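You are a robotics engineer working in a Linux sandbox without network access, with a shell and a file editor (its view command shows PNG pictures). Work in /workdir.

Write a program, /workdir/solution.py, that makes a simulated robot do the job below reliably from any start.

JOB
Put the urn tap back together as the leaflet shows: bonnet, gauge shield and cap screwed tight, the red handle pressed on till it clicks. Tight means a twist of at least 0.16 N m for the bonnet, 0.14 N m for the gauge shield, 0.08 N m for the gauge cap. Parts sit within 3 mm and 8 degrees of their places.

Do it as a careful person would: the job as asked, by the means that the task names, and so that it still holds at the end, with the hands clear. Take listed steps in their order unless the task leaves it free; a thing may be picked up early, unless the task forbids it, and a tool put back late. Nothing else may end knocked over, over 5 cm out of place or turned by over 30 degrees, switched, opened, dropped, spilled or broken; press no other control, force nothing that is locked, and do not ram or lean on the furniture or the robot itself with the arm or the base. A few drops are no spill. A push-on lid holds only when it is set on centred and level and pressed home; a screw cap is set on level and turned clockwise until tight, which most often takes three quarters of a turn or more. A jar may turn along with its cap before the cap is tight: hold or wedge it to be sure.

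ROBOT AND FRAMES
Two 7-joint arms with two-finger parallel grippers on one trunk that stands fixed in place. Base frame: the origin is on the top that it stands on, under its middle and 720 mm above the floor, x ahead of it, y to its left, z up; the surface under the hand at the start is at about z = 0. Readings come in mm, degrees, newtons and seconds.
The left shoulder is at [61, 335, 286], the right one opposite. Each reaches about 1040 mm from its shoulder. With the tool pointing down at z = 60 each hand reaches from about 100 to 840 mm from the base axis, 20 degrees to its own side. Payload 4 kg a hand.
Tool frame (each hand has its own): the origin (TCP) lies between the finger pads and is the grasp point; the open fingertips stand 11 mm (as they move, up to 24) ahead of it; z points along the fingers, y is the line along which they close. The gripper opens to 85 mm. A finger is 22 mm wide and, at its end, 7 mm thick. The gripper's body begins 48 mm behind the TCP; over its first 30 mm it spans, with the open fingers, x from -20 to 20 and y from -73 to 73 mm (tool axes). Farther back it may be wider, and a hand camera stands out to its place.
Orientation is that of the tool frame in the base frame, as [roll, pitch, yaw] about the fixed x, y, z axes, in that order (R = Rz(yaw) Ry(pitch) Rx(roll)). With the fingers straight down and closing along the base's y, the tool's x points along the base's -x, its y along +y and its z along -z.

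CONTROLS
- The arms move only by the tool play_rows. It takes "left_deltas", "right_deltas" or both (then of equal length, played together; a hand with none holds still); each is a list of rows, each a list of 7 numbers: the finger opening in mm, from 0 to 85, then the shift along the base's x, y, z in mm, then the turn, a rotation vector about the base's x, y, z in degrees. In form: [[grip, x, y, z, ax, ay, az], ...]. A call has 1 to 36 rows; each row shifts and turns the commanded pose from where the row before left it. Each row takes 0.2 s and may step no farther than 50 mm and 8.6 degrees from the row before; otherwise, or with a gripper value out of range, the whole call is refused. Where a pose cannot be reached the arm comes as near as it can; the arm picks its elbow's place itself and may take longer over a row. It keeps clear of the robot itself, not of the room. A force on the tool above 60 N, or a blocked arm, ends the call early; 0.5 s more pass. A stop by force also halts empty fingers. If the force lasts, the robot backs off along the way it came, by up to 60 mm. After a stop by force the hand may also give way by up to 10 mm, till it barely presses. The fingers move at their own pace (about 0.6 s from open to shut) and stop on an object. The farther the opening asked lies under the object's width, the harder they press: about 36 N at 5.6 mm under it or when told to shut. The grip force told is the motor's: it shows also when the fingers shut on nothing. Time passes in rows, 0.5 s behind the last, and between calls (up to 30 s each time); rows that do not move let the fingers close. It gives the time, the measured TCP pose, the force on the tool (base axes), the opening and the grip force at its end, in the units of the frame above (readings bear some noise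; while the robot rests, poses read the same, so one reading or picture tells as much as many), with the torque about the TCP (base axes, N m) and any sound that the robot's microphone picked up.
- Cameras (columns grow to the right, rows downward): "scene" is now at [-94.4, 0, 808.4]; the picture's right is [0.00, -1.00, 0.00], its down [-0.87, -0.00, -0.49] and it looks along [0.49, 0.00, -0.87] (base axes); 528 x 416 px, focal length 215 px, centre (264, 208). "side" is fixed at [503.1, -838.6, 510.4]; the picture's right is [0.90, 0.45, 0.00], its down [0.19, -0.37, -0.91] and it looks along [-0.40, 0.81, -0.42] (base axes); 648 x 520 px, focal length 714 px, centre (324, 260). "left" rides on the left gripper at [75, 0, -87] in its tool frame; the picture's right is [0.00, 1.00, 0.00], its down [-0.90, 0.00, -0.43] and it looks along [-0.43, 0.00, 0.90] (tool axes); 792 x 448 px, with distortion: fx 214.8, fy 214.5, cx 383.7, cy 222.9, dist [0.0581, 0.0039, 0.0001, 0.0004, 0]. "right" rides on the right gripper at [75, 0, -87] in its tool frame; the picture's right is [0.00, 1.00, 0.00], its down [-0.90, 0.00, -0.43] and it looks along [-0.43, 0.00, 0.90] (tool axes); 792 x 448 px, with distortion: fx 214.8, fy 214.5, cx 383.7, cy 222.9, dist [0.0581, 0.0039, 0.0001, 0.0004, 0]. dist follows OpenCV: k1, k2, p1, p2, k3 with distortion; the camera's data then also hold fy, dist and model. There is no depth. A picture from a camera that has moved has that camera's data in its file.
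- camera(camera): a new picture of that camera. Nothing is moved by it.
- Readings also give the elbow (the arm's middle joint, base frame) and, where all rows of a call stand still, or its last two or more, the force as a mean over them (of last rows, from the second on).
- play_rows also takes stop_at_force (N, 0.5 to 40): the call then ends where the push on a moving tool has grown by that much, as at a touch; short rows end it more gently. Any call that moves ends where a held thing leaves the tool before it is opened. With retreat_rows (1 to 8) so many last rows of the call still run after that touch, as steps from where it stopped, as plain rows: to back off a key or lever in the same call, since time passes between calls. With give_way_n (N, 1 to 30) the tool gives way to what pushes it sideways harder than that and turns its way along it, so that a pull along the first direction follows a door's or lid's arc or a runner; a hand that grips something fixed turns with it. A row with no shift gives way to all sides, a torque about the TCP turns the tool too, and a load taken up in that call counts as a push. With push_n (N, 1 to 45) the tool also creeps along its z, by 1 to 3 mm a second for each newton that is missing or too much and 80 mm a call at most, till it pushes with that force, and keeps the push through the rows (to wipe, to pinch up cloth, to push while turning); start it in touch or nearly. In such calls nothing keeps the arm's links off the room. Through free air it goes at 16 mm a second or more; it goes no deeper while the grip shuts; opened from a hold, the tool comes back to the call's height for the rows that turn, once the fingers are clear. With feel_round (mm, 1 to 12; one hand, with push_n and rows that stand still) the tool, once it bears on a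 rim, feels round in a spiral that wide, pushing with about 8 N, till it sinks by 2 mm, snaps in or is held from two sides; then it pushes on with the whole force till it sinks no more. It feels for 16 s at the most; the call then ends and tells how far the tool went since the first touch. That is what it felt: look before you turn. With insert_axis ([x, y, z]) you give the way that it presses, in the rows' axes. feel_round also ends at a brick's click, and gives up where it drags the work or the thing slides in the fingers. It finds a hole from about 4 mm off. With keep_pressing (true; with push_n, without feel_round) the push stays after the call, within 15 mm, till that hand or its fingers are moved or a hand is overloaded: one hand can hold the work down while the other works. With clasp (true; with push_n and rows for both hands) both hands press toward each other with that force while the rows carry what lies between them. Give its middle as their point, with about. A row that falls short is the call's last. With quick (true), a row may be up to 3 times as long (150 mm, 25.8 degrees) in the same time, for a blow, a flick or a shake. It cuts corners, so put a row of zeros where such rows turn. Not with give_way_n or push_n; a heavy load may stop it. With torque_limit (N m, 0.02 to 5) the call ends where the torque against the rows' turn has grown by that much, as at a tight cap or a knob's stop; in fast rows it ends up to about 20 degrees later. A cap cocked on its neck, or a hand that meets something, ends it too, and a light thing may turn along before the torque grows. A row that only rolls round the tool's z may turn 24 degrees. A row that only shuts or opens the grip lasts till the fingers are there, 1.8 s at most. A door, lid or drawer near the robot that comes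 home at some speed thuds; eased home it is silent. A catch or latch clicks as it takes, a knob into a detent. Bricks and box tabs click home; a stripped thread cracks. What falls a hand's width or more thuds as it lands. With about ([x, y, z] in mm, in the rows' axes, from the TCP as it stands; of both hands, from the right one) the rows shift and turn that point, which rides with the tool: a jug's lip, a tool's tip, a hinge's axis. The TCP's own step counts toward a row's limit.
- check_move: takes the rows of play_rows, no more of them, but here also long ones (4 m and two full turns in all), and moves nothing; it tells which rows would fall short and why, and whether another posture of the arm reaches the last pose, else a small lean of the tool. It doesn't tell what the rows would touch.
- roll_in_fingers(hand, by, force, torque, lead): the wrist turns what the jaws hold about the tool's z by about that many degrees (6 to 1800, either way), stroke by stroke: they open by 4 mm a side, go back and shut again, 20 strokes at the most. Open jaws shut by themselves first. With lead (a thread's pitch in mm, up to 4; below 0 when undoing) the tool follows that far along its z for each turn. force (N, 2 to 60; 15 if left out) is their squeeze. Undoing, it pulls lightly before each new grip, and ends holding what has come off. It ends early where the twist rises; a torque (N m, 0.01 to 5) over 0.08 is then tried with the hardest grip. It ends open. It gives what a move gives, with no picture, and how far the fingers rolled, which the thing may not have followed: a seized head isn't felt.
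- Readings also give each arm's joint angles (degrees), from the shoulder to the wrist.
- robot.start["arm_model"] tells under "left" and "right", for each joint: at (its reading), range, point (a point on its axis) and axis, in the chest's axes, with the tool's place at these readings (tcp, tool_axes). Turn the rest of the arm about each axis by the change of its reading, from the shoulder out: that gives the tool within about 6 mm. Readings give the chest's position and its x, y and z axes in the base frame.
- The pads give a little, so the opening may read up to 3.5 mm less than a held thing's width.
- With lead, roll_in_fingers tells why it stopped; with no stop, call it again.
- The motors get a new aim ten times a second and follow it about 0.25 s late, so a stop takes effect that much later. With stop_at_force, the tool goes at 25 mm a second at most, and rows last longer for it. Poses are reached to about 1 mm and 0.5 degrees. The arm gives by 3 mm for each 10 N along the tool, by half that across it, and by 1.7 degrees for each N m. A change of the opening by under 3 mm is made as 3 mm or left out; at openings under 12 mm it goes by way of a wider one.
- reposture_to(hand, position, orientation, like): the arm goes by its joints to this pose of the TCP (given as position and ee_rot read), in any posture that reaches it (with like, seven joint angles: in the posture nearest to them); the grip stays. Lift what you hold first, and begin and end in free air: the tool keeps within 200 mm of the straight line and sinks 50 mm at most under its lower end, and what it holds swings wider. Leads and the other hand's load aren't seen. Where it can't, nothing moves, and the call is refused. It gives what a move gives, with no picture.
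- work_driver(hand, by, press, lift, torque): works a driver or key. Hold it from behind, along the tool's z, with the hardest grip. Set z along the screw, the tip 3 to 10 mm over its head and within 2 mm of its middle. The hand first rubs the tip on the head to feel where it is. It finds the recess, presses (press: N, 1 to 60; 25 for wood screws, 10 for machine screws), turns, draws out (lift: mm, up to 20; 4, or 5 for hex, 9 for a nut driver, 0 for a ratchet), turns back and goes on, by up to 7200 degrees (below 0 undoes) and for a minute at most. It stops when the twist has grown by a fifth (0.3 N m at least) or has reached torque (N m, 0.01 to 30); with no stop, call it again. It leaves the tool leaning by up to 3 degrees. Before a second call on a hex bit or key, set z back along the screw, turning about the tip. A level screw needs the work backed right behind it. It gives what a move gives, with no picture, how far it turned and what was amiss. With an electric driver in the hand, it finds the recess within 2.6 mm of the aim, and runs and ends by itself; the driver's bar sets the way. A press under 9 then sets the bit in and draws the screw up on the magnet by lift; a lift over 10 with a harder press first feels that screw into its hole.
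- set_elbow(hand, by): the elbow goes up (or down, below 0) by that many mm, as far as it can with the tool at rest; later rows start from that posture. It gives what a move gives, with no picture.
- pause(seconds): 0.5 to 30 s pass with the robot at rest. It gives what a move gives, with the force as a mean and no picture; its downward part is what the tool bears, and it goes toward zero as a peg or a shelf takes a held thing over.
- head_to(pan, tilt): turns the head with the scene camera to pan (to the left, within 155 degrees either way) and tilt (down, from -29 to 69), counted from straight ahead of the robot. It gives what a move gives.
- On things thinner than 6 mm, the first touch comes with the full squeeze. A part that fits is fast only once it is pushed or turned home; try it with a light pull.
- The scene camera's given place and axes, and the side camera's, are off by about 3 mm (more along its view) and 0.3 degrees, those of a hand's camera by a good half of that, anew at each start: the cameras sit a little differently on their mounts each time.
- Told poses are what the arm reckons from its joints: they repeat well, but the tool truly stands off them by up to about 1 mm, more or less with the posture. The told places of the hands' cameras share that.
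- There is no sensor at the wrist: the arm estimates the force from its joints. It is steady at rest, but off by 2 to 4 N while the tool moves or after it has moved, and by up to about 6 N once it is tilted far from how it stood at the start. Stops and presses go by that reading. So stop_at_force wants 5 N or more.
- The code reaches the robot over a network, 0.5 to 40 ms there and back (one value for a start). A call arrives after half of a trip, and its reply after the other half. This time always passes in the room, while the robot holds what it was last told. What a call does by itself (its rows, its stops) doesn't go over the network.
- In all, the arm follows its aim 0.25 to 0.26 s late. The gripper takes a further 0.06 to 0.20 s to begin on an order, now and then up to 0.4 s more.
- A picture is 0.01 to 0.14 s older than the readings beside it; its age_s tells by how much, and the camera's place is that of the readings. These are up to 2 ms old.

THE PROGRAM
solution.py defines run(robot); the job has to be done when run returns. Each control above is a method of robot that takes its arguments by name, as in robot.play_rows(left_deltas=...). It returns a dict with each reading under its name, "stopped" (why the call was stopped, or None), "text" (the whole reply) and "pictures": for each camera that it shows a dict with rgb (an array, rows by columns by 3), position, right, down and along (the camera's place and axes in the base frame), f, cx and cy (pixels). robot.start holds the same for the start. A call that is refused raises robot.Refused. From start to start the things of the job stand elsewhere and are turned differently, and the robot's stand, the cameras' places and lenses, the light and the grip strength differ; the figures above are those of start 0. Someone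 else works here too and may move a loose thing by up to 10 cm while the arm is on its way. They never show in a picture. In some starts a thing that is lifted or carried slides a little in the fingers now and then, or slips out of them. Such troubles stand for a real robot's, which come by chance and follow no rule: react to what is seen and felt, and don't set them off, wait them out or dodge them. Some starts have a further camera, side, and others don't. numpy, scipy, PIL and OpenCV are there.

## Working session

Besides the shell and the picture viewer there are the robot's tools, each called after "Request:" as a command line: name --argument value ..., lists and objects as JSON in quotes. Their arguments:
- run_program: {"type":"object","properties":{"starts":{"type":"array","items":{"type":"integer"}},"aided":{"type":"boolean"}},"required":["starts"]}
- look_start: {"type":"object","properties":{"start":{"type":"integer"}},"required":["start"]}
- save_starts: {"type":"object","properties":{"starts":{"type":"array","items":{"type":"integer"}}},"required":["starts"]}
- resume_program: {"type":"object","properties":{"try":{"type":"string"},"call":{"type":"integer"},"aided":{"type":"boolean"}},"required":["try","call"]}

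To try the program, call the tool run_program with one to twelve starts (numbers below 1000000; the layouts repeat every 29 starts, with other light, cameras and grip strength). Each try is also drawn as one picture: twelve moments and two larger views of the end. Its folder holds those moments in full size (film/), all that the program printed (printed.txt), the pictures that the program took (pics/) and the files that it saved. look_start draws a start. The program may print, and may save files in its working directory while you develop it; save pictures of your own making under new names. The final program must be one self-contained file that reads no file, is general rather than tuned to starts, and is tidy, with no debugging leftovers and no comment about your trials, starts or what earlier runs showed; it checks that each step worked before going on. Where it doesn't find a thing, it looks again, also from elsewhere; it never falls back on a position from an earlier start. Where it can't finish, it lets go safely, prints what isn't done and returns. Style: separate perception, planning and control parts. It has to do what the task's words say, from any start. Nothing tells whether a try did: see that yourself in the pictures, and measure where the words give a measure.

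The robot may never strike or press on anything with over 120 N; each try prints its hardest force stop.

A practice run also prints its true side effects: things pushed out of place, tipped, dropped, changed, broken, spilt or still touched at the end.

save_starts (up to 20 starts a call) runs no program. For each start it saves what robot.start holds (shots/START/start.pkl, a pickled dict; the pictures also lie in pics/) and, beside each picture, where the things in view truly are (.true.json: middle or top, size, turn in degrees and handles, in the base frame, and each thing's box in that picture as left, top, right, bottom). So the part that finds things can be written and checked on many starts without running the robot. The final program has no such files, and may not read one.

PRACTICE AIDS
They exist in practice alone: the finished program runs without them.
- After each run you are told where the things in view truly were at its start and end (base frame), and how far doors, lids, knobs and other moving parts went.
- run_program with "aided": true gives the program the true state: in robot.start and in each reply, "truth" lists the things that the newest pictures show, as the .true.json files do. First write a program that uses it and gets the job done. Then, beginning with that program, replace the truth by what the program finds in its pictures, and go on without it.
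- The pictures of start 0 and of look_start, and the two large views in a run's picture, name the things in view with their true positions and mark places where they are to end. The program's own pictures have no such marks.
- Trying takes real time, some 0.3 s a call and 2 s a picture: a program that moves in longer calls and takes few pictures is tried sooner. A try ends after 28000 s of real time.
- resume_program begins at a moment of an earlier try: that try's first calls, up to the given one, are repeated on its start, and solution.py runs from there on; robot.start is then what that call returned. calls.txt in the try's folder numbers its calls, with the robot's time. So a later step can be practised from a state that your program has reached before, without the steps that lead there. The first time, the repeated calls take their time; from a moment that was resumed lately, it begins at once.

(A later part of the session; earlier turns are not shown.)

```bash
cd /workdir && cat src/g_*.py
```

```text
def tilt_of(pose):
    """0 for an upright thing, 90 for one that lies, 180 for one upside down."""
    return 90 * round(angle_between(pose.axis, Z) / 90)


def yaw_of(pose):
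    return bearing(pose.axis if tilt_of(pose) == 90 else pose.R[:, 0] * pose.axis[2])


def postures(kind):
    """The ways in which a thing can rest on the table: its tilt, its turn end for end, and whether it is on edge."""
    if kind is TAP or kind is BLOCK:
        return [(0, 0, False)] + [(0, 180, False)] * (kind is BLOCK)
    return ([(0, 0, False), (90, 0, False)] + [(90, 180, False), (180, 0, False)] * (not kind.two_ended)
            + [(90, 0, True), (90, 180, True)] * (not kind.round))


def silhouette_colour(kind, pose, views):
    """How well a thing in this pose would have its colour in the pictures."""
    shares = []
    for view in views:
        mask = view.draw(np.zeros_like(view.covered), kind.shape.placed(pose)) > view.covered
        if mask.any():
            shares.append(likeness(view, kind.colour)[mask].mean() / 255)
    return np.mean(shares) if shares else 0.0


def footprint_peaks(kind, tilt, views, favour, count=4):
    """Places and yaws where a patch of a thing's colour, as large as its footprint, has bare table round it."""
    def mean_over(mask, values):
        return cv2.filter2D(values, -1, np.float32(mask / mask.sum()), borderType=cv2.BORDER_CONSTANT)

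    corners = kind.resting(tilt).apply(kind.shape.corners)
    level = min(kind.level, (1 if kind.clear else 0.7) * corners[:, 2].max())
    patch, bare = colour_map(views, kind.colour, level), bare_map(views, 0.6 * level)
    outline = cv2.convexHull(np.float32(corners[:, :2]))[:, 0]
    reach = int(np.hypot(*outline.T).max() / CELL) + 8
    responses, yaws = [], [0] if kind.round and tilt != 90 else np.arange(0, 360 if kind is TAP else 180, 10)
    for yaw in yaws:
        inside = np.zeros((2 * reach + 1,) * 2, np.uint8)
        cells = outline @ turn(Z, yaw)[:2, :2].T / CELL + reach
        cv2.fillConvexPoly(inside, np.int32(cells[:, ::-1] * 8), 1, shift=3)
        near, far = (cv2.dilate(inside, np.ones((n, n))) for n in (7, 13))
        contrast = mean_over(inside, patch) - mean_over(near - inside, patch)
        responses.append(contrast * (0.1 + mean_over(far - near, bare) ** 2))
    response, which, peaks = favour * np.max(responses, 0), np.argmax(responses, 0), []
    least = max(0.04, 0.3 * response.max())
    while len(peaks) < count and response.max() > least:
        cell = np.unravel_index(response.argmax(), response.shape)
        peaks.append((GROUND[cell], yaws[which[cell]], response[cell]))
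        response[level_distance(GROUND, GROUND[cell]) < min(reach * CELL, 60)] = 0
    return peaks


def nearest_views(views, points, count=3):
    """The nearest views that show a fair share of some points."""
    seeing = [view for view in views if view.shows(points).mean() > 0.4]
    return sorted(seeing, key=lambda view: np.linalg.norm(view.pose.p - points.mean(0)))[:count]


def settle(kind, guess, views, reach, turns):
    """Fit a thing that rests on the table, from a guess that may be off by reach and turned by up to turns."""
    middle = guess.apply(kind.middle)
    views = nearest_views(views, guess.apply(kind.shape.corners))
    if not views:
        return Match(guess)
    if kind.round and tilt_of(guess) != 90:
        turns = 0.0
    pixel = np.linalg.norm(views[0].pose.p - middle) / views[0].focal[0]
    guesses = [guess.turned(turn(Z, yaw), middle) for yaw in np.linspace(-turns, turns, 2 * int(0.8 * turns ** 0.5) + 1)]
    guess = shift_search(kind.shape, guesses, views, level_shifts(reach, max(pixel, reach / 10)))
    match = fit(kind.shape, guess, views, (3, 3, 0.5, 0, 0, min(turns, 5)), kind.middle, reaches=(2, 1.5, 1.2, 1.2))
    match.colour = min(silhouette_colour(kind, match.pose, views) * (3 if kind.clear and not tilt_of(guess) else 1), 1)
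    return match


def candidates(kind, views, favour):
    """Matches for a thing anywhere on the table; favour is a map of how likely each place is."""
    matches, peaks = [], {}
    for tilt, flip, on_edge in postures(kind):
        if tilt not in peaks:
            peaks[tilt] = footprint_peaks(kind, tilt, views, favour)
        for place, yaw, response in peaks[tilt]:
            guess = kind.resting(tilt, place, yaw + flip, on_edge)
            matches.append(settle(kind, guess, views, 8, 8 if kind.long else 30))
            matches[-1].footprint = response * (0.7 if tilt and not kind.long else 1)
    return [match for match in matches if match.convincing and favour[cell_of(match.pose.apply(kind.middle))]]


def close_match(kind, believed, views, crisp=(0, 0)):
    """The best match near a believed pose, in whichever posture the thing may have been mistaken for that."""
    lies, matches = tilt_of(believed) == 90, []
    for tilt, flip, on_edge in postures(kind):
        if (tilt == 90) == lies or not kind.long:
            guess = kind.resting(tilt, believed.apply(kind.middle), yaw_of(believed) + flip, on_edge)
            match = settle(kind, guess, views, 10, (8 if lies else 30) if kind.long else 90)
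            match.score *= match.score > crisp[tilt == 90]
            match.score += 0.03 * (angle_between(guess.axis, believed.axis) < 6)
            matches.append(match)
    return max(matches, key=lambda match: match.score * (match.colour + 0.1) ** 0.5)


def still_there(kind, believed, view):
    """Whether a view shows a thing where it is believed to be."""
    match = close_match(kind, believed, [view])
    shift = match.pose.apply(kind.middle) - believed.apply(kind.middle)
    return match.convincing and np.linalg.norm(np.cross(shift, unit(believed.p - view.pose.p))) < 4.5


ROOM_CELL, ROOM_MOST = 2 * CELL, 60.0
FAINT = dict(spring=0.05, tube=0.22, shield=0.42)  # how well, in edges and colour, these have to show against the tap


def clutter_heights(views, occupied):
    """A map of how high unknown things may stand.

    Navy plates are stands with a post on them; large pale things are leaflets, which slope up and away.
    """
    def patches(colour, least, size):
        mask = ndimage.binary_closing(occupied & (colour_map(views, colour, 0) > least), np.ones((5, 5)))
        return ndimage.binary_opening(ndimage.binary_fill_holes(mask), np.ones((size, size)))

    occupied = ndimage.binary_opening(ndimage.binary_fill_holes(occupied), np.ones((4, 4)))
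    leaflets = ndimage.binary_dilation(patches("white", 0.3, 36), iterations=8) & occupied
    slopes = np.minimum(1.8 * CELL * np.cumsum(leaflets, 0), 270) * leaflets
    return np.max([45 * occupied, 180 * patches("navy", 0.15, 24), slopes], axis=0)


def distance_grid(heights):
    """For each cell of the room, its distance from what a map of heights shows; exact up to 20 cells."""
    level = np.dstack([cv2.distanceTransform(np.uint8(z >= heights), cv2.DIST_L2, cv2.DIST_MASK_PRECISE)
                       for z in np.arange(0, 375, ROOM_CELL)]).clip(0, 99)
    grid = level.copy()
    for up in range(1, 21):
        np.minimum(grid[..., up:], np.hypot(level[..., :-up], up), out=grid[..., up:])
    return (grid - 1) * ROOM_CELL


class Scene:
    """What is believed to stand where."""

    def __init__(self, feet):
        self.fixed = [(MAST, at())] + [(ARM_FOOT, Pose(foot)) for foot in feet]
        self.tap = self.block = None
        self.free = self.strange = None  # maps of the free mat, and of the unknown things that have been there all along
        self.clutter = self.wall = None  # a grid of distances from unknown things, and how far ahead the wall is
        self.loose, self.fitted = {}, {}  # poses of the parts that are not yet in the tap, and of those that are
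        self.handled = {}  # the parts that have been in a hand, each as the load that it last was
        self.seen_at = {}  # where each part was when a close look last showed it
        self.ruled_out = []  # parts, each with a place where a close look showed something else

    def assembly(self, but=None):
        """Shapes and poses of the tap and of what is in it."""
        parts = [(PARTS[name].shape, pose) for name, pose in self.fitted.items() if name != but]
        return [(TAP.shape, self.tap)] + parts if self.tap else []

    def things(self, but=None):
        """Shapes and poses of all that is known."""
        parts = [(PARTS[name].shape, pose) for name, pose in self.loose.items() if name != but]
        return self.fixed + self.assembly(but) + parts + [(BLOCK.shape, self.block)] * bool(self.block)

    def apart(self, views, but=None):
        """The views, less what the known things stand in front of."""
        hulls = [hull for shape, pose in self.things(but) for hull in shape.placed(pose)]
        return [view.cover(hulls) for view in views]

    def in_tap(self, shape, pose, but=None):
        """A shape less the edges that the tap and its parts hide when it has this pose."""
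        for other, place in self.assembly(but):
            if other is not shape:
                shape = shape.behind(other, pose.inverse() @ place)
        return shape

    def from_clutter(self, points):
        """How far points are from the nearest unknown thing, or from the wall."""
        cells = np.moveaxis((points - GROUND[0, 0]) / ROOM_CELL, -1, 0)
        return np.minimum(ndimage.map_coordinates(self.clutter, cells, order=1, mode="nearest"), self.wall - points[..., 0])

    def room(self, points, but=None):
        """How far points are from the nearest thing, up to ROOM_MOST."""
        room = np.minimum(self.from_clutter(points), ROOM_MOST)
        for shape, pose in self.things(but):
            corners = pose.apply(shape.corners)
            near = ((points > corners.min(0) - ROOM_MOST) & (points < corners.max(0) + ROOM_MOST)).all(-1)
            if near.any():
                room[near] = np.minimum(room[near], shape.distance(pose.local(points[near])))
        return room

    def survey(self, views):
        """Find anew, in pictures of the whole table, all that is loose on it."""
        self.loose, self.block = {}, None
        self.tap = self.tap or self.search(TAP, views)
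        if not self.tap:
            return
        self.block = self.search(BLOCK, views)
        if "tube" not in self.fitted and (pose := self.tube_in_block(views)):
            self.loose["tube"] = pose
        for name in PARTS:
            if name not in self.fitted and name not in self.loose:
                self.find(name, views, self.handled[name].last_place if name in self.handled else self.seen_at.get(name))
        self.wall = self.wall or far_edge(views)
        views = self.apart(views)
        bare = bare_map(views, 0) * (colour_map(views, "white", 0) < 0.8)
        self.free = (bare == 1) & (colour_map(views, "mat", 0) > 0.2)
        self.strange = bare == 0 if self.strange is None else self.strange & (bare < 1)
        self.clutter = distance_grid(ndimage.maximum_filter(clutter_heights(views, bare == 0), 2)[::2, ::2])

    def search(self, kind, views, left=None):
        """The likeliest pose of a thing on the table, or None.

        One that has left a place is looked for round that, and not among the things that have been there all along.
        """
        def merit(match):
            place = match.pose.apply(kind.middle)
            doubts = sum(other is kind and level_distance(place, there) < 20 for other, there in self.ruled_out)
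            return match.score * match.colour * match.footprint * 0.3 ** doubts

        if left is None:
            favour = 1 / (1 + (level_distance(GROUND, self.tap.p if self.tap else 250 * X) / 520) ** 4)
        else:
            favour = ~ndimage.binary_fill_holes(self.strange) / (1 + (level_distance(GROUND, left) / 320) ** 2)
        matches = candidates(kind, self.apart(views), favour)
        return max(matches, key=merit).pose if matches else None

    def find(self, name, views, left):
        """Search the pictures for a part, which may have left some place."""
        if pose := name == "tube" and self.tube_in_block(views) or self.search(PARTS[name], views, left):
            self.loose[name] = pose

    def tube_in_block(self, views):
        """The tube's pose if it stands in the draining block, else None."""
        if not self.block:
            return None
        guess = self.block @ TUBE_IN_BLOCK
        shape = PARTS["tube"].shape.only(lambda points, eye: points[:, 2] > 40)
        match = fit(shape, guess, nearest_views(views, guess.apply([[0, 0, 90]])), (0.6, 0.6, 0.3, 0.5, 0.5, 0), reaches=(2, 1.5, 1.2))
        return match.pose if match.score > 0.08 else None

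    def sight(self, name, views):
        """Correct a loose part's pose from close pictures; tells whether the last of them bears it out.

        If the part has moved, the older pictures are taken out of the list.
        """
        kind, believed, newest = PARTS[name], self.loose.pop(name), views[-1:]
        if name == "tube" and self.block and level_distance(believed.p, self.block.p) < 30 and not tilt_of(believed):
            self.sight_block(views)
            self.find(name, views, believed.p)
            return name in self.loose
        if not nearest_views(self.apart(newest), believed.apply(kind.shape.corners)):
            self.loose[name] = believed
            return True
        if len(views) > 1 and not still_there(kind, believed, *self.apart(newest)):
            del views[:-1]
        match = close_match(kind, believed, self.apart(views), kind.crisp)
        if not match.convincing:
            del views[:-1]
            self.rule_out(name, believed)
            self.find(name, newest, believed.p)
            return False
        if len(views) > 1:
            spread = (2, 2, 1, 0, 0, 3 * (tilt_of(match.pose) == 90 or not kind.round))
            match = fit(kind.shape, match.pose, self.apart(views[-2:]), spread, kind.middle)
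        self.loose[name], self.seen_at[name] = match.pose, match.pose.p
        return True

    def sight_block(self, views):
        """Correct the draining block's pose from close pictures, or search the last of them for it."""
        believed, self.block = self.block, None
        match = settle(BLOCK, believed, self.apart(views[-1:]), 6, 4)
        if match.convincing:
            self.block = fit(BLOCK.shape, match.pose, self.apart(views), (2, 2, 1, 0, 0, 2)).pose
        else:
            self.block = self.search(BLOCK, views[-1:], believed.p)

    def rule_out(self, name, pose):
        """Note that what was taken for a part did not turn out to be it."""
        self.ruled_out.append((PARTS[name], pose.apply(PARTS[name].middle)))

    def match_in_tap(self, name, guess, views):
        """The pose of a part on its way into the tap, which may sit higher than guessed; None if it is not seen."""
        kind, shape = PARTS[name], self.in_tap(PARTS[name].shape, guess, name)
        shifts = np.vstack([level_shifts(min(3 + z / 2, 7), 1) + z * Z for z in range(-2, 18)])
        match = fit(shape, shift_search(shape, [guess], views, shifts), views, (1, 1, 1.5, 2, 2, 4 * (not kind.round)),
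                    kind.middle, reaches=(2, 1.5, 1.2))
        match.colour = silhouette_colour(kind, match.pose, views)
        self.dbg = match
        seen = match.score > 0.3 and match.score * match.colour > FAINT[name] if name in FAINT else match.convincing
        return match.pose if seen else None

    def sight_fitted(self, step, views):
        """Note where a part is that may be in the tap; tells whether it sits in its place. The last view looks straight down."""
        name, home = step.part, self.tap @ at(step.x, 0, step.home)
        self.loose.pop(name, None)
        if step.sunk:
            face = home.apply(ring_samples(PARTS[name].width / 2 - 2, PARTS[name].height, 1)[0])
            lit, shaded = (sampled(views[-1], colour, face)[0].mean() > 0.6 for colour in (PARTS[name].colour, "rust"))
            pose = self.match_in_tap(name, home.at_height(step.rests - 4), views) if lit else home if shaded else None
        else:
            pose = self.match_in_tap(name, home, views)
        if pose and pose.p[2] < home.p[2] + step.slack and level_distance(pose.p, home.p) < 6:
            self.fitted[name] = home
        elif pose:
            self.loose[name] = pose
        return name in self.fitted

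    def sight_target(self, step, views):
        """Where a part's underside has to be as it first meets something, and where as it comes to rest."""
        shape = self.in_tap(TAP.shape, self.tap)
        guess = shift_search(shape, [Pose(self.tap.p * LEVEL, turn(Z, yaw_of(self.tap)))], views, level_shifts(4, 0.8))
        self.tap = tap = fit(shape, guess, views, (2, 2, 1.5, 0.15, 0.15, 1), [step.x, 0, 60], reaches=(2, 1.5, 1.2)).pose
        rim = shape.only(lambda points, eye: (level_distance(points, step.x * X) < 16) & (points[:, 2] > 50))
        tap = fit(rim, tap, views, (0.7, 0.7, 0.3, 0, 0, 0), reaches=(1.5, 1.2)).pose
        meets, rests = tap.apply([[step.x, 0, step.meets], [step.x, 0, step.rests]])
        if step.over and PARTS[step.over].colour != "glass":
            kind, guess = PARTS[step.over], tap @ at(step.x, 0, step_of(step.over).home)
            top = self.in_tap(kind.shape, guess, step.over).only(lambda points, eye: points[:, 2] > kind.height - 12)
            guess = shift_search(top, [guess], views, level_shifts(1.5 + kind.height / 12, 0.5))
            place = fit(top, guess, views, (1, 1, 0.4, 0, 0, 0), reaches=(1.5, 1.2, 1.2)).pose.p
            meets = place * LEVEL + meets[2] * Z
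        return meets, rests if step.centred else meets * LEVEL + rests[2] * Z

    def sight_load(self, load, view, tool, opening):
        """Correct the pose of a part in the fingers if a picture clearly shows it elsewhere; tells whether it does."""
        held, kind, view = load.pose, load.kind, view.seen_from(tool)
        shape = self.in_tap(kind.shape, tool @ held).finer()
        if kind.soft:
            shape = shape.only(lambda points, eye: abs(held.apply(points)[:, 1]) < 0.3 * opening)
        pads, axes = fingertips(opening) * Z, np.column_stack([np.cross(Y, held.axis), Y, held.axis])

        def best(guesses, shifts, slack):
            if not kind.round:
                guesses = [guess.turned(turn(guess.axis, angle)) for guess in guesses for angle in range(-16, 17, 8)]
            guess = shift_search(shape, guesses, [view], shifts)
            return fit(shape, guess, [view], (0.4, 0.3, slack, 0.3, 1.5 * slack, 4 * (not kind.round)), guess.local(pads), axes,
                       reaches=(2, 1.5, 1.2))

        there = best([held], np.zeros((1, 3)), 0.5)
        moved = best([held.turned(turn(Y, angle), pads) for angle in (range(-12, 13, 3) if kind.long else [0])],
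                     np.outer(np.arange(-16, 16.1, 0.5), -tool.R[2]), 1.0)
        self.dbg = there, moved
        slid = moved.score > there.score + 0.2 and moved.evidence > 1.5 * there.evidence and moved.score > 0.5
        if slid:
            load.pose = moved.pose
        return slid
```

```bash
cd /workdir && cat src/h_*.py src/i_*.py
```

```text
# ======================================================================================
# Planning
# ======================================================================================


class ArmModel:
    """Kinematics of one seven-joint arm, for many postures at a time."""

    def __init__(self, description, chest):
        self.reference = np.array(description["at"], float)
        self.low, self.high = np.array(description["range"], float).T
        self.points = chest.apply(description["point"])
        self.axes = unit(np.array(description["axis"], float) @ chest.R.T)
        self.tool = chest @ Pose(np.array(description["tcp"], float),
                                 Rotation.from_matrix(np.array(description["tool_axes"]).T).as_matrix())
        points, axes, _, _ = (a[0] for a in self.forward(np.zeros((1, 7))))
        self.foot = points[0] * [1, 1, 0]
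        self.shoulder = np.array([*points[0, :2], points[1, 2]])
        self.upper, self.fore = points[3, 2] - points[1, 2], points[5, 2] - points[3, 2]
        self.stretched = self.forward(np.zeros((1, 7)))[3][0]
        self.hand = self.forward(np.zeros((1, 7)))[2][0, 2] - points[5, 2]
        self.signs, self.side = np.sign(axes[:, 1] + axes[:, 2]), np.sign(self.foot[1])

    def forward(self, q):
        """Joint places, joint axes, tool places and tool axes of postures q (n by 7)."""
        q = np.radians(np.atleast_2d(q) - self.reference)
        R, p = np.broadcast_to(np.eye(3), (len(q), 3, 3)), np.zeros((len(q), 3))
        points, axes = [], []
        for j in range(7):
            points.append(R @ self.points[j] + p)
            axes.append(R @ self.axes[j])
            K = np.cross(np.eye(3), self.axes[j])
            R = R @ (np.eye(3) + np.sin(q[:, j, None, None]) * K + (1 - np.cos(q[:, j, None, None])) * (K @ K))
            p = points[-1] - R @ self.points[j]
        return np.stack(points, 1), np.stack(axes, 1), R @ self.tool.p + p, R @ self.tool.R

    def links(self, q):
        """Convex pieces that enclose the upper arm and the forearm."""
        joints = self.forward(q)[0][0]
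        ball = 55 * unit(np.array([corner for corner in product((-1, 0, 1), repeat=3) if any(corner)]))
        places = np.vstack([np.linspace(self.shoulder, joints[3], 5), np.linspace(joints[3], joints[5], 5)])
        return [np.vstack([a + ball, b + ball]) for a, b in zip(places, places[1:])]

    def follow(self, q, p, R, rounds=4):
        """Postures near q that put the tool at places p with axes R, and whether they do."""
        q, lever = np.array(np.atleast_2d(q), float), 200.0
        for n in range(rounds + 1):
            points, axes, at, has = self.forward(q)
            spin = Rotation.from_matrix(R @ has.transpose(0, 2, 1)).as_rotvec()
            error = np.hstack([p - at, lever * spin])
            if n == rounds:
                return q, np.linalg.norm(error, axis=1) < 1.5
            J = np.concatenate([np.cross(axes, at[:, None] - points), lever * axes], 2)
            weights = np.linalg.solve(J.transpose(0, 2, 1) @ J + 25.0 * np.eye(6), error[..., None])
            q += np.degrees((J @ weights)[..., 0])

    def sweep(self, q, poses):
        """Points from mid upper arm to wrist, while the joints take the least way from posture q through tool poses."""
        postures = accumulate(poses, lambda q, pose: self.follow(q, pose.p, pose.R, rounds=2)[0][0], initial=q)
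        _, shoulder, _, elbow, _, wrist, _ = np.moveaxis(self.forward(list(postures))[0], 1, 0)
        return np.concatenate([np.linspace(shoulder, elbow, 6)[3:], np.linspace(elbow, wrist, 7)[1:-1]])

    def solve(self, p, R):
        """Postures for tool places p and axes R, with the elbow at its highest, and whether they reach them."""
        wrist = p - self.hand * R[:, :, 2] - self.shoulder
        span = np.linalg.norm(wrist, axis=1, keepdims=True)
        ahead = unit(wrist)
        outward = np.cross(ahead, unit(np.cross(Z, ahead)))
        along = np.clip((self.upper ** 2 - self.fore ** 2 + span ** 2) / (2 * span), -self.upper, self.upper)
        upper = unit(ahead * along + outward * np.sqrt(np.maximum(self.upper ** 2 - along ** 2, 1.0)))
        fore = unit(wrist - upper * self.upper)
        q, frame = np.zeros((len(p), 7)), np.broadcast_to(np.eye(3), R.shape)
        for j, link in ((0, upper), (2, fore), (4, R[:, :, 2])):
            v = np.einsum("nji,nj->ni", frame, link)
            q[:, j], q[:, j + 1] = np.arctan2(v[:, 1], v[:, 0]), np.arccos(np.clip(v[:, 2], -1, 1))
            frame = frame @ Rotation.from_euler("ZY", q[:, j:j + 2]).as_matrix()
        rest = frame.transpose(0, 2, 1) @ R @ self.stretched.T
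        q[:, 6] = np.arctan2(rest[:, 1, 0], rest[:, 0, 0])
        q, reached = self.follow(np.degrees(q) * self.signs, p, R)
        return wrap(q), reached

    def overreach(self, pose):
        """The level shift by which a tool pose lies beyond what the nearly stretched arm reaches."""
        wrist = pose.p - self.hand * pose.axis - self.shoulder
        reach = np.sqrt(max((0.98 * (self.upper + self.fore)) ** 2 - wrist[2] ** 2, 0))
        return unit(wrist * LEVEL) * max(np.hypot(*wrist[:2]) - reach, 0)

    def polar(self, pose, twist_near=0.0):
        """A tool pose as the arm has it: the wrist's bearing and distance, the tool's height, lean (two) and twist."""
        wrist = pose.p - self.hand * pose.axis - self.foot
        R = turn(Z, -bearing(wrist)) @ pose.R
        lean = Rotation.from_matrix(swing(-Z, R[:, 2]))
        twist = twist_near + wrap(bearing(lean.inv().apply(R[:, 0])) - twist_near)
        return np.array([bearing(wrist), np.hypot(*wrist[:2]), pose.p[2], *lean.as_rotvec(degrees=True)[:2], twist])

    def unpolar(self, polar):
        way, distance, height, *lean, twist = polar
        R = turn(Z, way) @ Rotation.from_rotvec([*lean, 0], degrees=True).as_matrix() @ tool_down(twist)
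        return Pose((self.foot + distance * heading(way) + self.hand * R[:, 2]) * [1, 1, 0] + height * Z, R)

    def arc(self, start, end, twist_near=0.0):
        """Poses from start to end that go round the arm's foot and do not wind up the wrist."""
        a, b = self.polar(start, twist_near), self.polar(end)
        n = int(np.ceil(max(abs(b - a) / [15, 150, 150, 20, 20, 30]) + 1e-6))
        return [self.unpolar(a + (b - a) * k / n) for k in range(1, n + 1)]

    def station(self, way, distance, height, twist):
        """A pose with the fingers straight down; way and twist count outward, to the arm's own side."""
        return self.unpolar([self.side * way, distance, height, 0, 0, self.side * twist])

    def comes_to(self, poses):
        """For each of some tool poses, whether the arm gets there without a joint at its end."""
        q, reached = self.solve(np.array([pose.p for pose in poses]), np.array([pose.R for pose in poses]))
        return reached & (abs(q[:, 1::2]) < self.high[1::2] - 4).all(1)

    def within_reach(self, poses):
        """Those of some tool poses that the arm gets to without being stretched out."""
        return [pose for pose, fine in zip(poses, self.comes_to(poses)) if fine and np.linalg.norm(self.overreach(pose)) < 1]

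    def strain(self, poses):
        """How awkward each of some tool poses is for the arm; infinite where it is out of reach."""
        way, distance, twist = np.array([self.polar(pose) for pose in poses])[:, [0, 1, 5]].T
        fine = self.comes_to(poses) & (abs(twist) < 165) & (abs(self.side * way - 10) < 145)
        strain = (twist / 110) ** 2 + (twist / 150) ** 12 + (way / 120) ** 12 + ((distance - 420) / 260) ** 2
        return np.where(fine, strain, np.inf)


PARK = (55, 420, 330, 0)  # stations of an arm: bearing, distance from its foot, height, twist
SURVEYS = ((PARK, (12, 270, 300, -12), (-35, 330, 300, 35), (-66, 260, 300, 50)),
           ((100, 280, 300, -80), (30, 260, 300, -90), (-20, 260, 300, 90), (-50, 380, 300, 0), (-82, 260, 300, 90)))
STAND_OFF, HOVER, LEAST_ROOM, TRAVEL_ROOM, TRAVEL_HEIGHT = 45.0, 28.0, 3.0, 20.0, 60.0
SHOULDER_ROOM, UNDER_SHOULDER = 210.0, 170.0  # the tool keeps this far from the other arm's foot, or this low
ELBOW_ROOM = 80.0  # from the middle of the arm's links
EASY = 4.5  # the cost up to which a plan is as good as any


@dataclass
class Plan:
    """Tool poses for one hand to go through, with its fingers at some opening."""
    hand: str
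    poses: list
    cost: float
    opening: float = 0.0
    part: Pose = None  # where the part is taken to be
    direct: bool = False  # its grip is the one that the tap needs


def ranked(plans):
    return sorted((plan for plan in plans if plan.cost < np.inf), key=lambda plan: plan.cost)


def filled(poses, shift=15.0, spin=6.0):
    """The same way in steps of at most this shift and spin."""
    dense = [poses[0]]
    for a, b in zip(poses, poses[1:]):
        distance, angle = a.gap(b)
        dense += [a.toward(b, share) for share in np.linspace(0, 1, int(max(distance / shift, angle / spin) - 0.01) + 2)[1:]]
    return dense


@dataclass(frozen=True)
class Grip:
    """A way to take a part that has some pose."""
    kind: Kind
    part: Pose
    yaw: float  # where the camera is
    lean: float = 0.0  # of the fingers, that way
    roll: float = 0.0  # of the fingers, to the side
    waist: float = 0.0  # where on the part; none for a grip from straight above, as the tap needs it

    @property
    def opening(self):
        return (self.kind.girth(self.waist) if self.waist else self.kind.width) + (9 if self.roll else 14)

    @property
    def tool(self):
        kind, part, rolled = self.kind, self.part, turn(heading(self.yaw), self.roll)
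        R = rolled @ tool_down(self.yaw) @ turn(Y, self.lean)
        if not self.waist:
            return Pose(part.apply(kind.grip * Z) - R[:, 2] * fingertips(kind.width), R)
        if tilt_of(part) == 90:
            least = (2 * PAD_HALF * np.cos(np.radians(self.lean)) + 2.5) * (R[:, 2] @ part.axis < -0.5)
            middle = part.apply(min(max(self.waist, least), kind.height) * Z)
            depth = middle[2] - 1.8 - abs(rolled[2, :2]).max() * (self.opening / 2 + 8)
            corner = middle - depth / rolled[2, 2] * rolled[:, 2]
        else:
            foot = min(part.p[2], part.apply(kind.height * Z)[2])
            corner = part.apply(kind.middle) * LEVEL - 3 * np.sign(self.lean) * heading(self.yaw)
            corner += (foot + max(self.waist - 10, 1.8)) * Z
        return Pose(corner - R @ [-PAD_HALF * np.sign(self.lean), 0, fingertips(kind.girth(self.waist))], R)

    @property
    def cost(self):
        """Of a grip that is less sure, or in which the part cannot be brought nearer to upright."""
        if not self.waist:
            return 0.0
        before, after = tilt_of(self.part), tilt_of(self.part.turned(righting(self.kind, self.tool, self.part)))
        return (3 + abs(abs(self.lean) - 51 * (after < before)) / 25 + 0.5 * (self.lean < 0)
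                + 5 * (after == before > 0) + abs(self.roll) / 6 + 2 * (self.waist != self.kind.waists[0]))


def top_grips(kind, part):
    """Grips on an upright part from straight above."""
    yaws = np.arange(0, 360, 15) if kind.round else yaw_of(part) + np.array([0, 180])
    return [Grip(kind, part, yaw) for yaw in yaws if not tilt_of(part)]


def side_grips(kind, part):
    """Grips that only serve to move a part or to stand it up."""
    if tilt_of(part) != 90:
        return [Grip(kind, part, yaw, lean, 0, kind.waists[0]) for yaw in range(0, 360, 15) for lean in range(-59, 72, 10)]
    ends = [part] + [part.turned(turn(Z, 180), part.apply(kind.middle))] * kind.two_ended
    choices = product(ends, yaw_of(part) + np.array([0, 180]), range(-60, 71, 10), range(-14, 15, 7), kind.waists)
    grips = (Grip(kind, *choice) for choice in choices)
    return [grip for grip in grips if grip.part.apply(grip.waist * Z)[2] > 0.7 * abs(grip.roll)]


def righting(kind, tool, part):
    """The rotation that brings a held part into its next resting posture: one nearer to upright if the grip allows."""
    def hand_stays_above(spin):
        corners = part.turned(spin, tool.p).apply(kind.shape.corners)
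        return tool.turned(spin).apply(HAND_BODY)[:, 2].min() > corners[:, 2].min() + 2

    tilt, fingers = tilt_of(part), tool.axis * LEVEL
    upright = swing(part.axis, Z)
    if tilt == 0 or tilt == 90 and fingers @ part.axis < -0.55 and hand_stays_above(upright):
        return upright
    along = unit(part.axis * LEVEL if tilt == 90 else -fingers)
    lying = swing(part.axis, along - np.tan(np.radians(kind.dip)) * Z)
    if tilt == 180 and not (np.linalg.norm(fingers) > 0.55 and hand_stays_above(lying)):
        return swing(part.axis, -Z)
    return lying


class Planner:
    """Proposes ways for the hands, the best first. It moves nothing."""

    def __init__(self, scene, models):
        self.scene, self.models = scene, models

    def clearances(self, poses, points, but=None):
        """For each tool pose, how near points in the tool's frame come to anything; well below 0 if into the table."""
        placed = np.array([pose.apply(points) for pose in poses])
        return np.where(placed[..., 2].min(1) > -0.5, self.scene.room(placed, but).min(1), -5)

    def crowding(self, poses, points, but=None, leeway=0.0):
        """The cost of coming near things; infinite if too near."""
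        room = self.clearances(poses, points, but).min() + leeway
        return np.inf if room < LEAST_ROOM else 8 / room

    def arm_stays_clear(self, hand, joints, poses):
        """Whether elbow and forearm keep off the things on the table while the tool goes through poses."""
        room = self.scene.from_clutter(self.models[hand].sweep(joints, filled(poses, 30, 8))).min(0)
        return room.min() > min(room[0] - 3, ELBOW_ROOM)

    def other_foot(self, hand):
        return next(model.foot for other, model in self.models.items() if other != hand)

    def strain(self, hand, poses):
        """The cost of the most awkward pose, and of coming near the other arm; infinite if one is out of reach."""
        nearest = min(level_distance(pose.backed(by).p, self.other_foot(hand)) for pose in poses for by in (40, 150, 300))
        return self.models[hand].strain(poses).max() + (150 / nearest) ** 4

    def climbs(self, hand, pose, height):
        """Ways from a pose to a height: straight up, or slanting to stay in reach or away from the other shoulder."""
        model, top = self.models[hand], pose.at_height(height)
        if not model.within_reach([top]):
            levels = model.within_reach([pose] + [pose.at_height(z) for z in np.arange(pose.p[2], height, 10)])
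            erect = top.turned(swing(top.axis, -Z))
            tops = [top.shifted(-model.overreach(top)) for top in filled([top, erect])]
            return [[(levels or [pose])[-1], (model.within_reach(tops) or tops[::-1])[0]]]
        away = (pose.p - self.other_foot(hand)) * LEVEL
        lacking = SHOULDER_ROOM - np.linalg.norm(away)
        slanting = [pose.at_height(max(pose.p[2], UNDER_SHOULDER)), top.shifted(lacking * unit(away))]
        return [slanting] * bool(lacking > 0 and height > UNDER_SHOULDER) + [[top]]

    def routes(self, hand, start, twist, goal, points, lowest):
        """Clear ways from start to goal, each in three legs: up, round the arm's foot, and up or down."""
        first, last = self.clearances([start, goal], points) - 1
        far = level_distance(start.p, goal.p) > 100
        for height in np.arange(max(start.p[2], lowest * far), max(start.p[2] + 1, 460), 25):
            for up, down in product(self.climbs(hand, start, height), self.climbs(hand, goal, height)):
                arc = self.models[hand].arc(up[-1], down[-1], twist)
                across = filled([up[-1], *arc])
                places = np.array([pose.p for pose in across])
                needed = np.minimum(first + 0.15 * level_distance(places, start.p), last + 0.15 * level_distance(places, goal.p))
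                if (min(pose.apply(points)[:, 2].min() for pose in across) > TRAVEL_HEIGHT * far
                        and (self.clearances(across, points) > np.minimum(needed, TRAVEL_ROOM)).all()
                        and self.clearances(filled([start, *up]), points).min() > min(first, 6)
                        and self.clearances(filled([goal, *down]), points).min() > min(last, 6)):
                    yield [up, arc, [*down[:-1], goal]]

    def overhead(self, tool, points, room):
        """The lowest pose beside and above a tool's pose that has the camera where the tool was, or None."""
        for up in (0, 30, 60, 90):
            look = tool.shifted(up * Z - CAMERA_OFFSET * unit(tool.R[:, 0] * LEVEL))
            if self.clearances(filled([look, tool.shifted(up * Z)]), points).min() > room:
                return look
        return None

    def takes(self, name, grips, hands, leeway=0.0):
        """Plans to take a part: a pose to look at it from, two to come near it, the grip, and two to lift it."""
        plans = []
        for grip in grips:
            tool, points = grip.tool, hand_points(grip.opening)
            lifted = tool.shifted((20 if grip.part.p[2] > 3 and not tilt_of(grip.part) else 4) * Z)
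            near, out = tool.backed(STAND_OFF), lifted.backed(STAND_OFF)
            cost = self.crowding([tool, lifted, *filled([tool.backed(8), near, out])], points, name, leeway)
            if cost == np.inf or grip.kind.shape.distance(grip.part.local(tool.apply(points))).min() < 0:
                continue
            look = tool.backed(100) if grip.waist else self.overhead(tool.backed(60), points, 6)
            between = look and (look if grip.waist else near.at_height(look.p[2]))
            if look and self.crowding(filled([between, near]), points, name) < 2:
                plans += [Plan(hand, [look, between, near, tool, lifted, out], cost + grip.cost + self.strain(hand, [look, tool]),
                               grip.opening, grip.part, not grip.waist) for hand in hands]
        return ranked(plans)

    def fetches(self, name, inserters):
        """Plans to take a loose part: for the tap if that is easy, else also to put it down better.

        The last of them are for a part that is hemmed in, where the fingers have to feel their way.
        """
        kind, part = PARTS[name], self.scene.loose[name]
        for leeway in (0, 3.5, 7):
            direct = self.takes(name, top_grips(kind, part), inserters, leeway)
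            yield from (plan for plan in direct if plan.cost < EASY)
            others = self.takes(name, side_grips(kind, part), HANDS, leeway)
            yield from ranked(others + [plan for plan in direct if plan.cost >= EASY])

    def spots(self, hands, near, tried):
        """Free places on the table from which one of these hands easily takes a part, the best of the untried first."""
        spots = GROUND[::12, ::12][ndimage.uniform_filter(np.float32(self.scene.free), 25, mode="constant")[::12, ::12] > 0.93]
        spots = spots[level_distance(spots, self.scene.tap.p) < 330]
        room = np.min([self.scene.room(spots + z * Z) for z in (10, 50, 100)], axis=0)
        reach = np.min([abs(level_distance(spots, self.models[hand].foot) - 440) for hand in hands], axis=0)
        feet = np.min([level_distance(spots, pose.p) for _, pose in self.scene.fixed], axis=0)
        cost = level_distance(spots, near) / 300 + (reach / 170) ** 4 + (150 / feet) ** 4 + (ROOM_MOST - room) / 10
        cost += sum(2.0 * (level_distance(spots, place) < 45) for place in tried)
        return spots[room > 35][np.argsort(cost[room > 35])]

    def set_downs(self, hand, tool, load, opening, inserters, tried=()):
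        """Plans to put a held part where it is better taken again: a pose above, the one to let go at, one to leave by."""
        kind, empty, loaded = load.kind, hand_points(opening + 12), hand_points(opening, load)
        tool = tool.turned(righting(kind, tool, tool @ load.pose))
        for spot in islice(self.spots(inserters, tool.p, tried), 0, 60, 2):
            plans = []
            for yaw in range(0, 360, 30):
                down = tool.turned(turn(Z, yaw))
                lowest = min((down @ load.pose).apply(kind.shape.corners)[:, 2].min(), down.apply(empty)[:, 2].min() - 1)
                down = down.shifted(spot - (down @ load.pose).apply(kind.middle) * LEVEL - lowest * Z)
                poses = [down.shifted(35 * Z), down, down.backed(STAND_OFF + 10)]
                cost = self.strain(hand, poses)
                if cost < np.inf:
                    cost += self.crowding(poses[:1], loaded) + self.crowding(poses, empty)
                    part = down @ load.pose
                    plans.append(Plan(hand, poses, cost, opening + 12, kind.resting(tilt_of(part), spot, yaw_of(part))))
            for plan in ranked(plans)[:4]:
                if plan.cost < EASY and self.promising(load.name, plan.part, inserters):
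                    yield plan

    def promising(self, name, part, inserters):
        """Whether a part in this pose can be taken in a grip that gets it on, and that would be chosen."""
        if not tilt_of(part):
            return any(plan.cost < EASY for plan in self.takes(name, top_grips(PARTS[name], part), inserters))
        return any(plan.cost < EASY + 3 for grip in side_grips(PARTS[name], part) if grip.cost < EASY
                   for plan in self.takes(name, [grip], HANDS))

    def insertions(self, step, hand, load=None):
        """Plans to bring a part into the tap: a pose to look down on its place, two above it, and the lowest."""
        kind, tap = PARTS[step.part], self.scene.tap
        load = load or Load(step.part, Grip(kind, at(), 0).tool.inverse())
        empty, loaded = hand_points(kind.width + 12), hand_points(kind.width, load)
        plans = []
        for yaw in yaw_of(tap) + np.arange(0, 360, 15 if kind.round else 180):
            R = swing(tool_down(yaw) @ load.pose.axis, Z) @ tool_down(yaw)
            hover, lowest = (Pose(tap.apply([step.x, 0, z]) - R @ load.pose.p, R) for z in (step.clears + HOVER, step.rests))
            look = self.overhead(hover, loaded, 12)
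            if look:
                room = self.clearances([lowest.backed(by) for by in (4, 20, 45)], empty, step.over).min()
                cost = self.strain(hand, [look, lowest]) + (2 / room if room > 2 else np.inf) + (look.p[2] - hover.p[2]) / 90
                plans.append(Plan(hand, [look, hover.at_height(look.p[2]), hover, lowest], cost, kind.width + 12))
        return ranked(plans)

    def extractions(self, step, part, hands):
        """Plans to take a part out of the tap again: a pose beside its place, two above the part, and the grip."""
        off = (part.p - self.scene.tap.apply([step.x, 0, step.rests])) * (not step.sunk)
        for plan in ranked(plan for hand in hands for plan in self.insertions(step, hand)):
            look, *above, lowest = plan.poses
            yield Plan(plan.hand, [look, *(pose.shifted(off * LEVEL) for pose in above),
                                   lowest.shifted(off * LEVEL + max(off[2], 1) * Z)], plan.cost, plan.opening)

    def inspections(self, step):
        """Plans to look at a part's place from aside, and then from straight above."""
        return ranked(Plan(hand, plan.poses[2::-1], plan.cost, plan.opening)
                      for hand in HANDS for plan in self.insertions(step, hand))
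```

```bash
cd /workdir && cat src/m_*.py
```

```text
# ======================================================================================
# Control
# ======================================================================================

ROW_TURN, ROWS_A_CALL = 8.4, 36
FAST, CAREFUL, SLOW, GENTLE = 30.0, 15.0, 3.0, 1.0  # mm a row
TOUCH = 6.0  # N
LINED_UP = 0.35
# Run-up, depth and rows of a press. Rubber under a part gives way to a slow press, but much less to a brisk one.
PRESSES = ((0, 16, 8), (4, 14, 1), (8, 14, 1), (10, 15, 1), (12, 16, 1), (14, 16, 1), (16, 17, 1))


def after_row(pose, row):
    return pose.shifted(row[1:4]).turned(Rotation.from_rotvec(row[4:], degrees=True).as_matrix())


class Body:
    """The robot with its newest readings."""

    def __init__(self, robot):
        self.robot, self.readings = robot, robot.start
        chest = Pose(np.array(robot.start["chest position"], float),
                     Rotation.from_matrix(np.array(robot.start["chest axes"], float).T).as_matrix())
        self.arms = {hand: Arm(self, hand, ArmModel(robot.start["arm_model"][hand], chest)) for hand in HANDS}

    def call(self, control, **arguments):
        try:
            self.readings = getattr(self.robot, control)(**arguments)
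        except self.robot.Refused as refusal:
            raise Trouble(f"{control} was refused: {refusal}") from refusal
        return self.readings


class Arm:
    """One arm with its gripper and camera."""

    def __init__(self, body, hand, model):
        self.body, self.hand, self.model, self.load = body, hand, model, None
        self.aim, self.asked_opening = self.pose, min(self.opening, 85.0)
        self.mount = camera_mount(body.robot.start["pictures"][hand], self.pose)

    def reading(self, name):
        return np.array(self.body.readings[f"{self.hand}_{name}"], float)

    @property
    def pose(self):
        return Pose(self.reading("position"), Rotation.from_euler("xyz", self.reading("ee_rot"), True).as_matrix())

    @property
    def opening(self):
        return float(self.reading("width"))

    @property
    def holds(self):
        """Whether there is something between the fingers."""
        return self.reading("grasp_force") > 0.7 and self.opening > 3

    @property
    def joints(self):
        return self.reading("joint angles")

    @property
    def twist(self):
        """Roughly how far the wrist is wound."""
        return -self.model.side * self.joints[6]

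    def picture(self):
        """The hand camera's view, less what the fingers and the arms stand in front of."""
        tool = self.pose
        hulls = [tool.apply(block.corners) for block in finger_blocks(self.opening)]
        hulls += [hull for arm in self.body.arms.values() for hull in arm.model.links(arm.joints)]
        return View(self.body.robot.camera(camera=self.hand)["pictures"][self.hand], tool @ self.mount).cover(hulls)

    def rows(self, poses):
        """Rows that lead the commanded pose to one pose each; the robot takes them in tenths."""
        rows, aim = [], self.aim
        for pose in poses:
            step = [*(pose.p - aim.p), *Rotation.from_matrix(pose.R @ aim.R.T).as_rotvec(degrees=True)]
            rows.append([self.asked_opening, *np.round(step, 1).tolist()])
            aim = after_row(aim, rows[-1])
        return rows

    def steps(self, poses, shift, spin=ROW_TURN):
        return filled([self.aim, *poses], shift, spin)[1:]

    def reaches(self, poses):
        """Whether the robot says that it can take the tool through these poses."""
        try:
            reply = self.body.robot.check_move(**{f"{self.hand}_deltas": self.rows(self.steps(poses, 4000, 90))})
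        except self.body.robot.Refused:
            return False
        return "every row is in reach" in reply["text"]

    def check_load(self):
        """Note where the load is, and make sure that it is still held."""
        if self.load:
            self.load.last_place = self.pose.apply(self.load.pose.apply(self.load.kind.middle))
            if not self.holds:
                self.load = None
                raise Trouble("it has slipped out of the fingers")

    def play(self, poses, **options):
        """Lead the tool through poses, one a row; tells why it was stopped, if so."""
        false_alarms = 0
        while poses:
            rows = self.rows(poses[:ROWS_A_CALL])
            reply = self.body.call("play_rows", **{f"{self.hand}_deltas": rows}, **options)
            stopped = reply["stopped"] or ("short by" in reply["text"] and "a pose is out of reach")
            self.aim = self.pose if stopped else reduce(after_row, rows, self.aim)
            self.check_load()
            if not stopped:
                poses = poses[ROWS_A_CALL:]
            elif "left the tool" in stopped and false_alarms < 3:  # a soft part has given a little
                false_alarms += 1
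                poses = self.steps(poses[np.argmin([sum(self.aim.gap(pose)) for pose in poses]):], FAST + 1)
            else:
                return stopped
        return None

    def move(self, *poses, shift=CAREFUL, rest=0):
        """Go through poses in free air."""
        for tries, rest in enumerate((rest, 5, 5)):
            if stopped := self.play(self.steps(poses[-1:] if tries else poses, shift) + [poses[-1]] * rest):
                raise Trouble(stopped)
            distance, angle = self.pose.gap(poses[-1])
            if distance < 3 and angle < 2:
                return
            if np.linalg.norm(self.reading("wrist_force")) > 2 * TOUCH:
                break
            if tries:  # nothing holds it, so the commanded pose has strayed from the aim
                self.aim = self.pose
        self.creep(self.pose.p - self.aim.p)
        raise Trouble("the hand is held back on its way")

    def creep(self, by, shift=SLOW):
        """Shift the tool slowly; tells whether it got there without touching anything."""
        return not self.play(self.steps([self.aim.shifted(by)], shift), stop_at_force=TOUCH)

    def line_up(self, goal, point):
        """Bring a point of the tool down to a place, so that it keeps its line when it goes on down.

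        A joint that reverses jumps a little, so the last steps have to be straight ones.
        """
        for _ in range(4):
            self.move(self.aim.shifted(goal + 9 * Z - self.pose.apply(point)), shift=2 * SLOW)
            straight = 0
            for height in np.arange(7.5, -1, -1.5):
                off = goal + height * Z - self.pose.apply(point)
                straight = (straight + 1) * (np.linalg.norm(off * LEVEL) < LINED_UP)
                if not self.creep(off * (Z if straight else Z + 0.6 * LEVEL)):
                    return False
            if straight and level_distance(goal, self.pose.apply(point)) < 1.3 * LINED_UP:
                break
        return True

    def set_opening(self, opening):
        self.asked_opening = float(min(opening, 85.0))
        self.play([self.aim])

    def close_on(self, kind):
        """Shut the fingers on a part, and wait till the grip has settled."""
        self.set_opening(kind.squeeze)
        self.play([self.aim] * 4)

    def let_go(self, opening):
        self.load = None
        self.set_opening(opening)

    def feel_in(self):
        """Push lightly and feel round till the load sinks into its place."""
        self.play([self.aim] * 3, push_n=10, feel_round=3)
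        self.aim = self.pose

    def press_till_click(self):
        """Press with the shut fingertips on what is under them, more briskly each time; tells whether it clicked."""
        self.set_opening(0)
        above = self.aim
        self.creep(-22 * Z)
        touch = self.aim
        for run_up, depth, rows in PRESSES:
            self.move(touch.shifted(run_up * Z), shift=2 * SLOW)
            start, end = self.aim, touch.shifted(-depth * Z)
            stopped = self.play([start.toward(end, (row + 1) / rows) for row in range(rows)] + [end] * 2)
            clicked = any(word in str(self.body.readings.get("heard", "")) for word in ("snap", "click"))
            if clicked or stopped:
                break
        self.move(above, shift=2 * SLOW)
        return clicked

    def roll(self, degrees, torque):
        """Turn what is between the fingers along a thread; tells whether that torque was reached, and after what turn."""
        self.load = None
        reply = self.body.call("roll_in_fingers", hand=self.hand, by=degrees, force=30, torque=torque, lead=2)
        self.aim, self.asked_opening = self.pose, self.opening
        return "torque" in (reply["stopped"] or ""), abs(reply.get("fingers rolled", degrees))

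    def usual_posture(self, pose):
        return self.model.solve(pose.p[None], pose.R[None])[0][0]

    def raise_elbow(self):
        """Lift the elbow if it has sunk far under its usual height."""
        usual, present = self.model.forward([self.usual_posture(self.aim), self.joints])[0][:, 3, 2]
        if present < min(usual - 100, 430):
            self.body.call("set_elbow", hand=self.hand, by=float(usual - present - 60))
            self.aim = self.pose

    def reposture(self, pose):
        """Go by the joints to a pose, and into the usual posture for it; tells whether the robot found a way."""
        for _ in range(6):
            with suppress(Trouble):
                self.body.call("reposture_to", hand=self.hand, position=pose.p.tolist(), like=self.usual_posture(pose).tolist(),
                               orientation=Rotation.from_matrix(pose.R).as_euler("xyz", degrees=True).tolist())
                self.aim = self.pose
                return True
        return False
```

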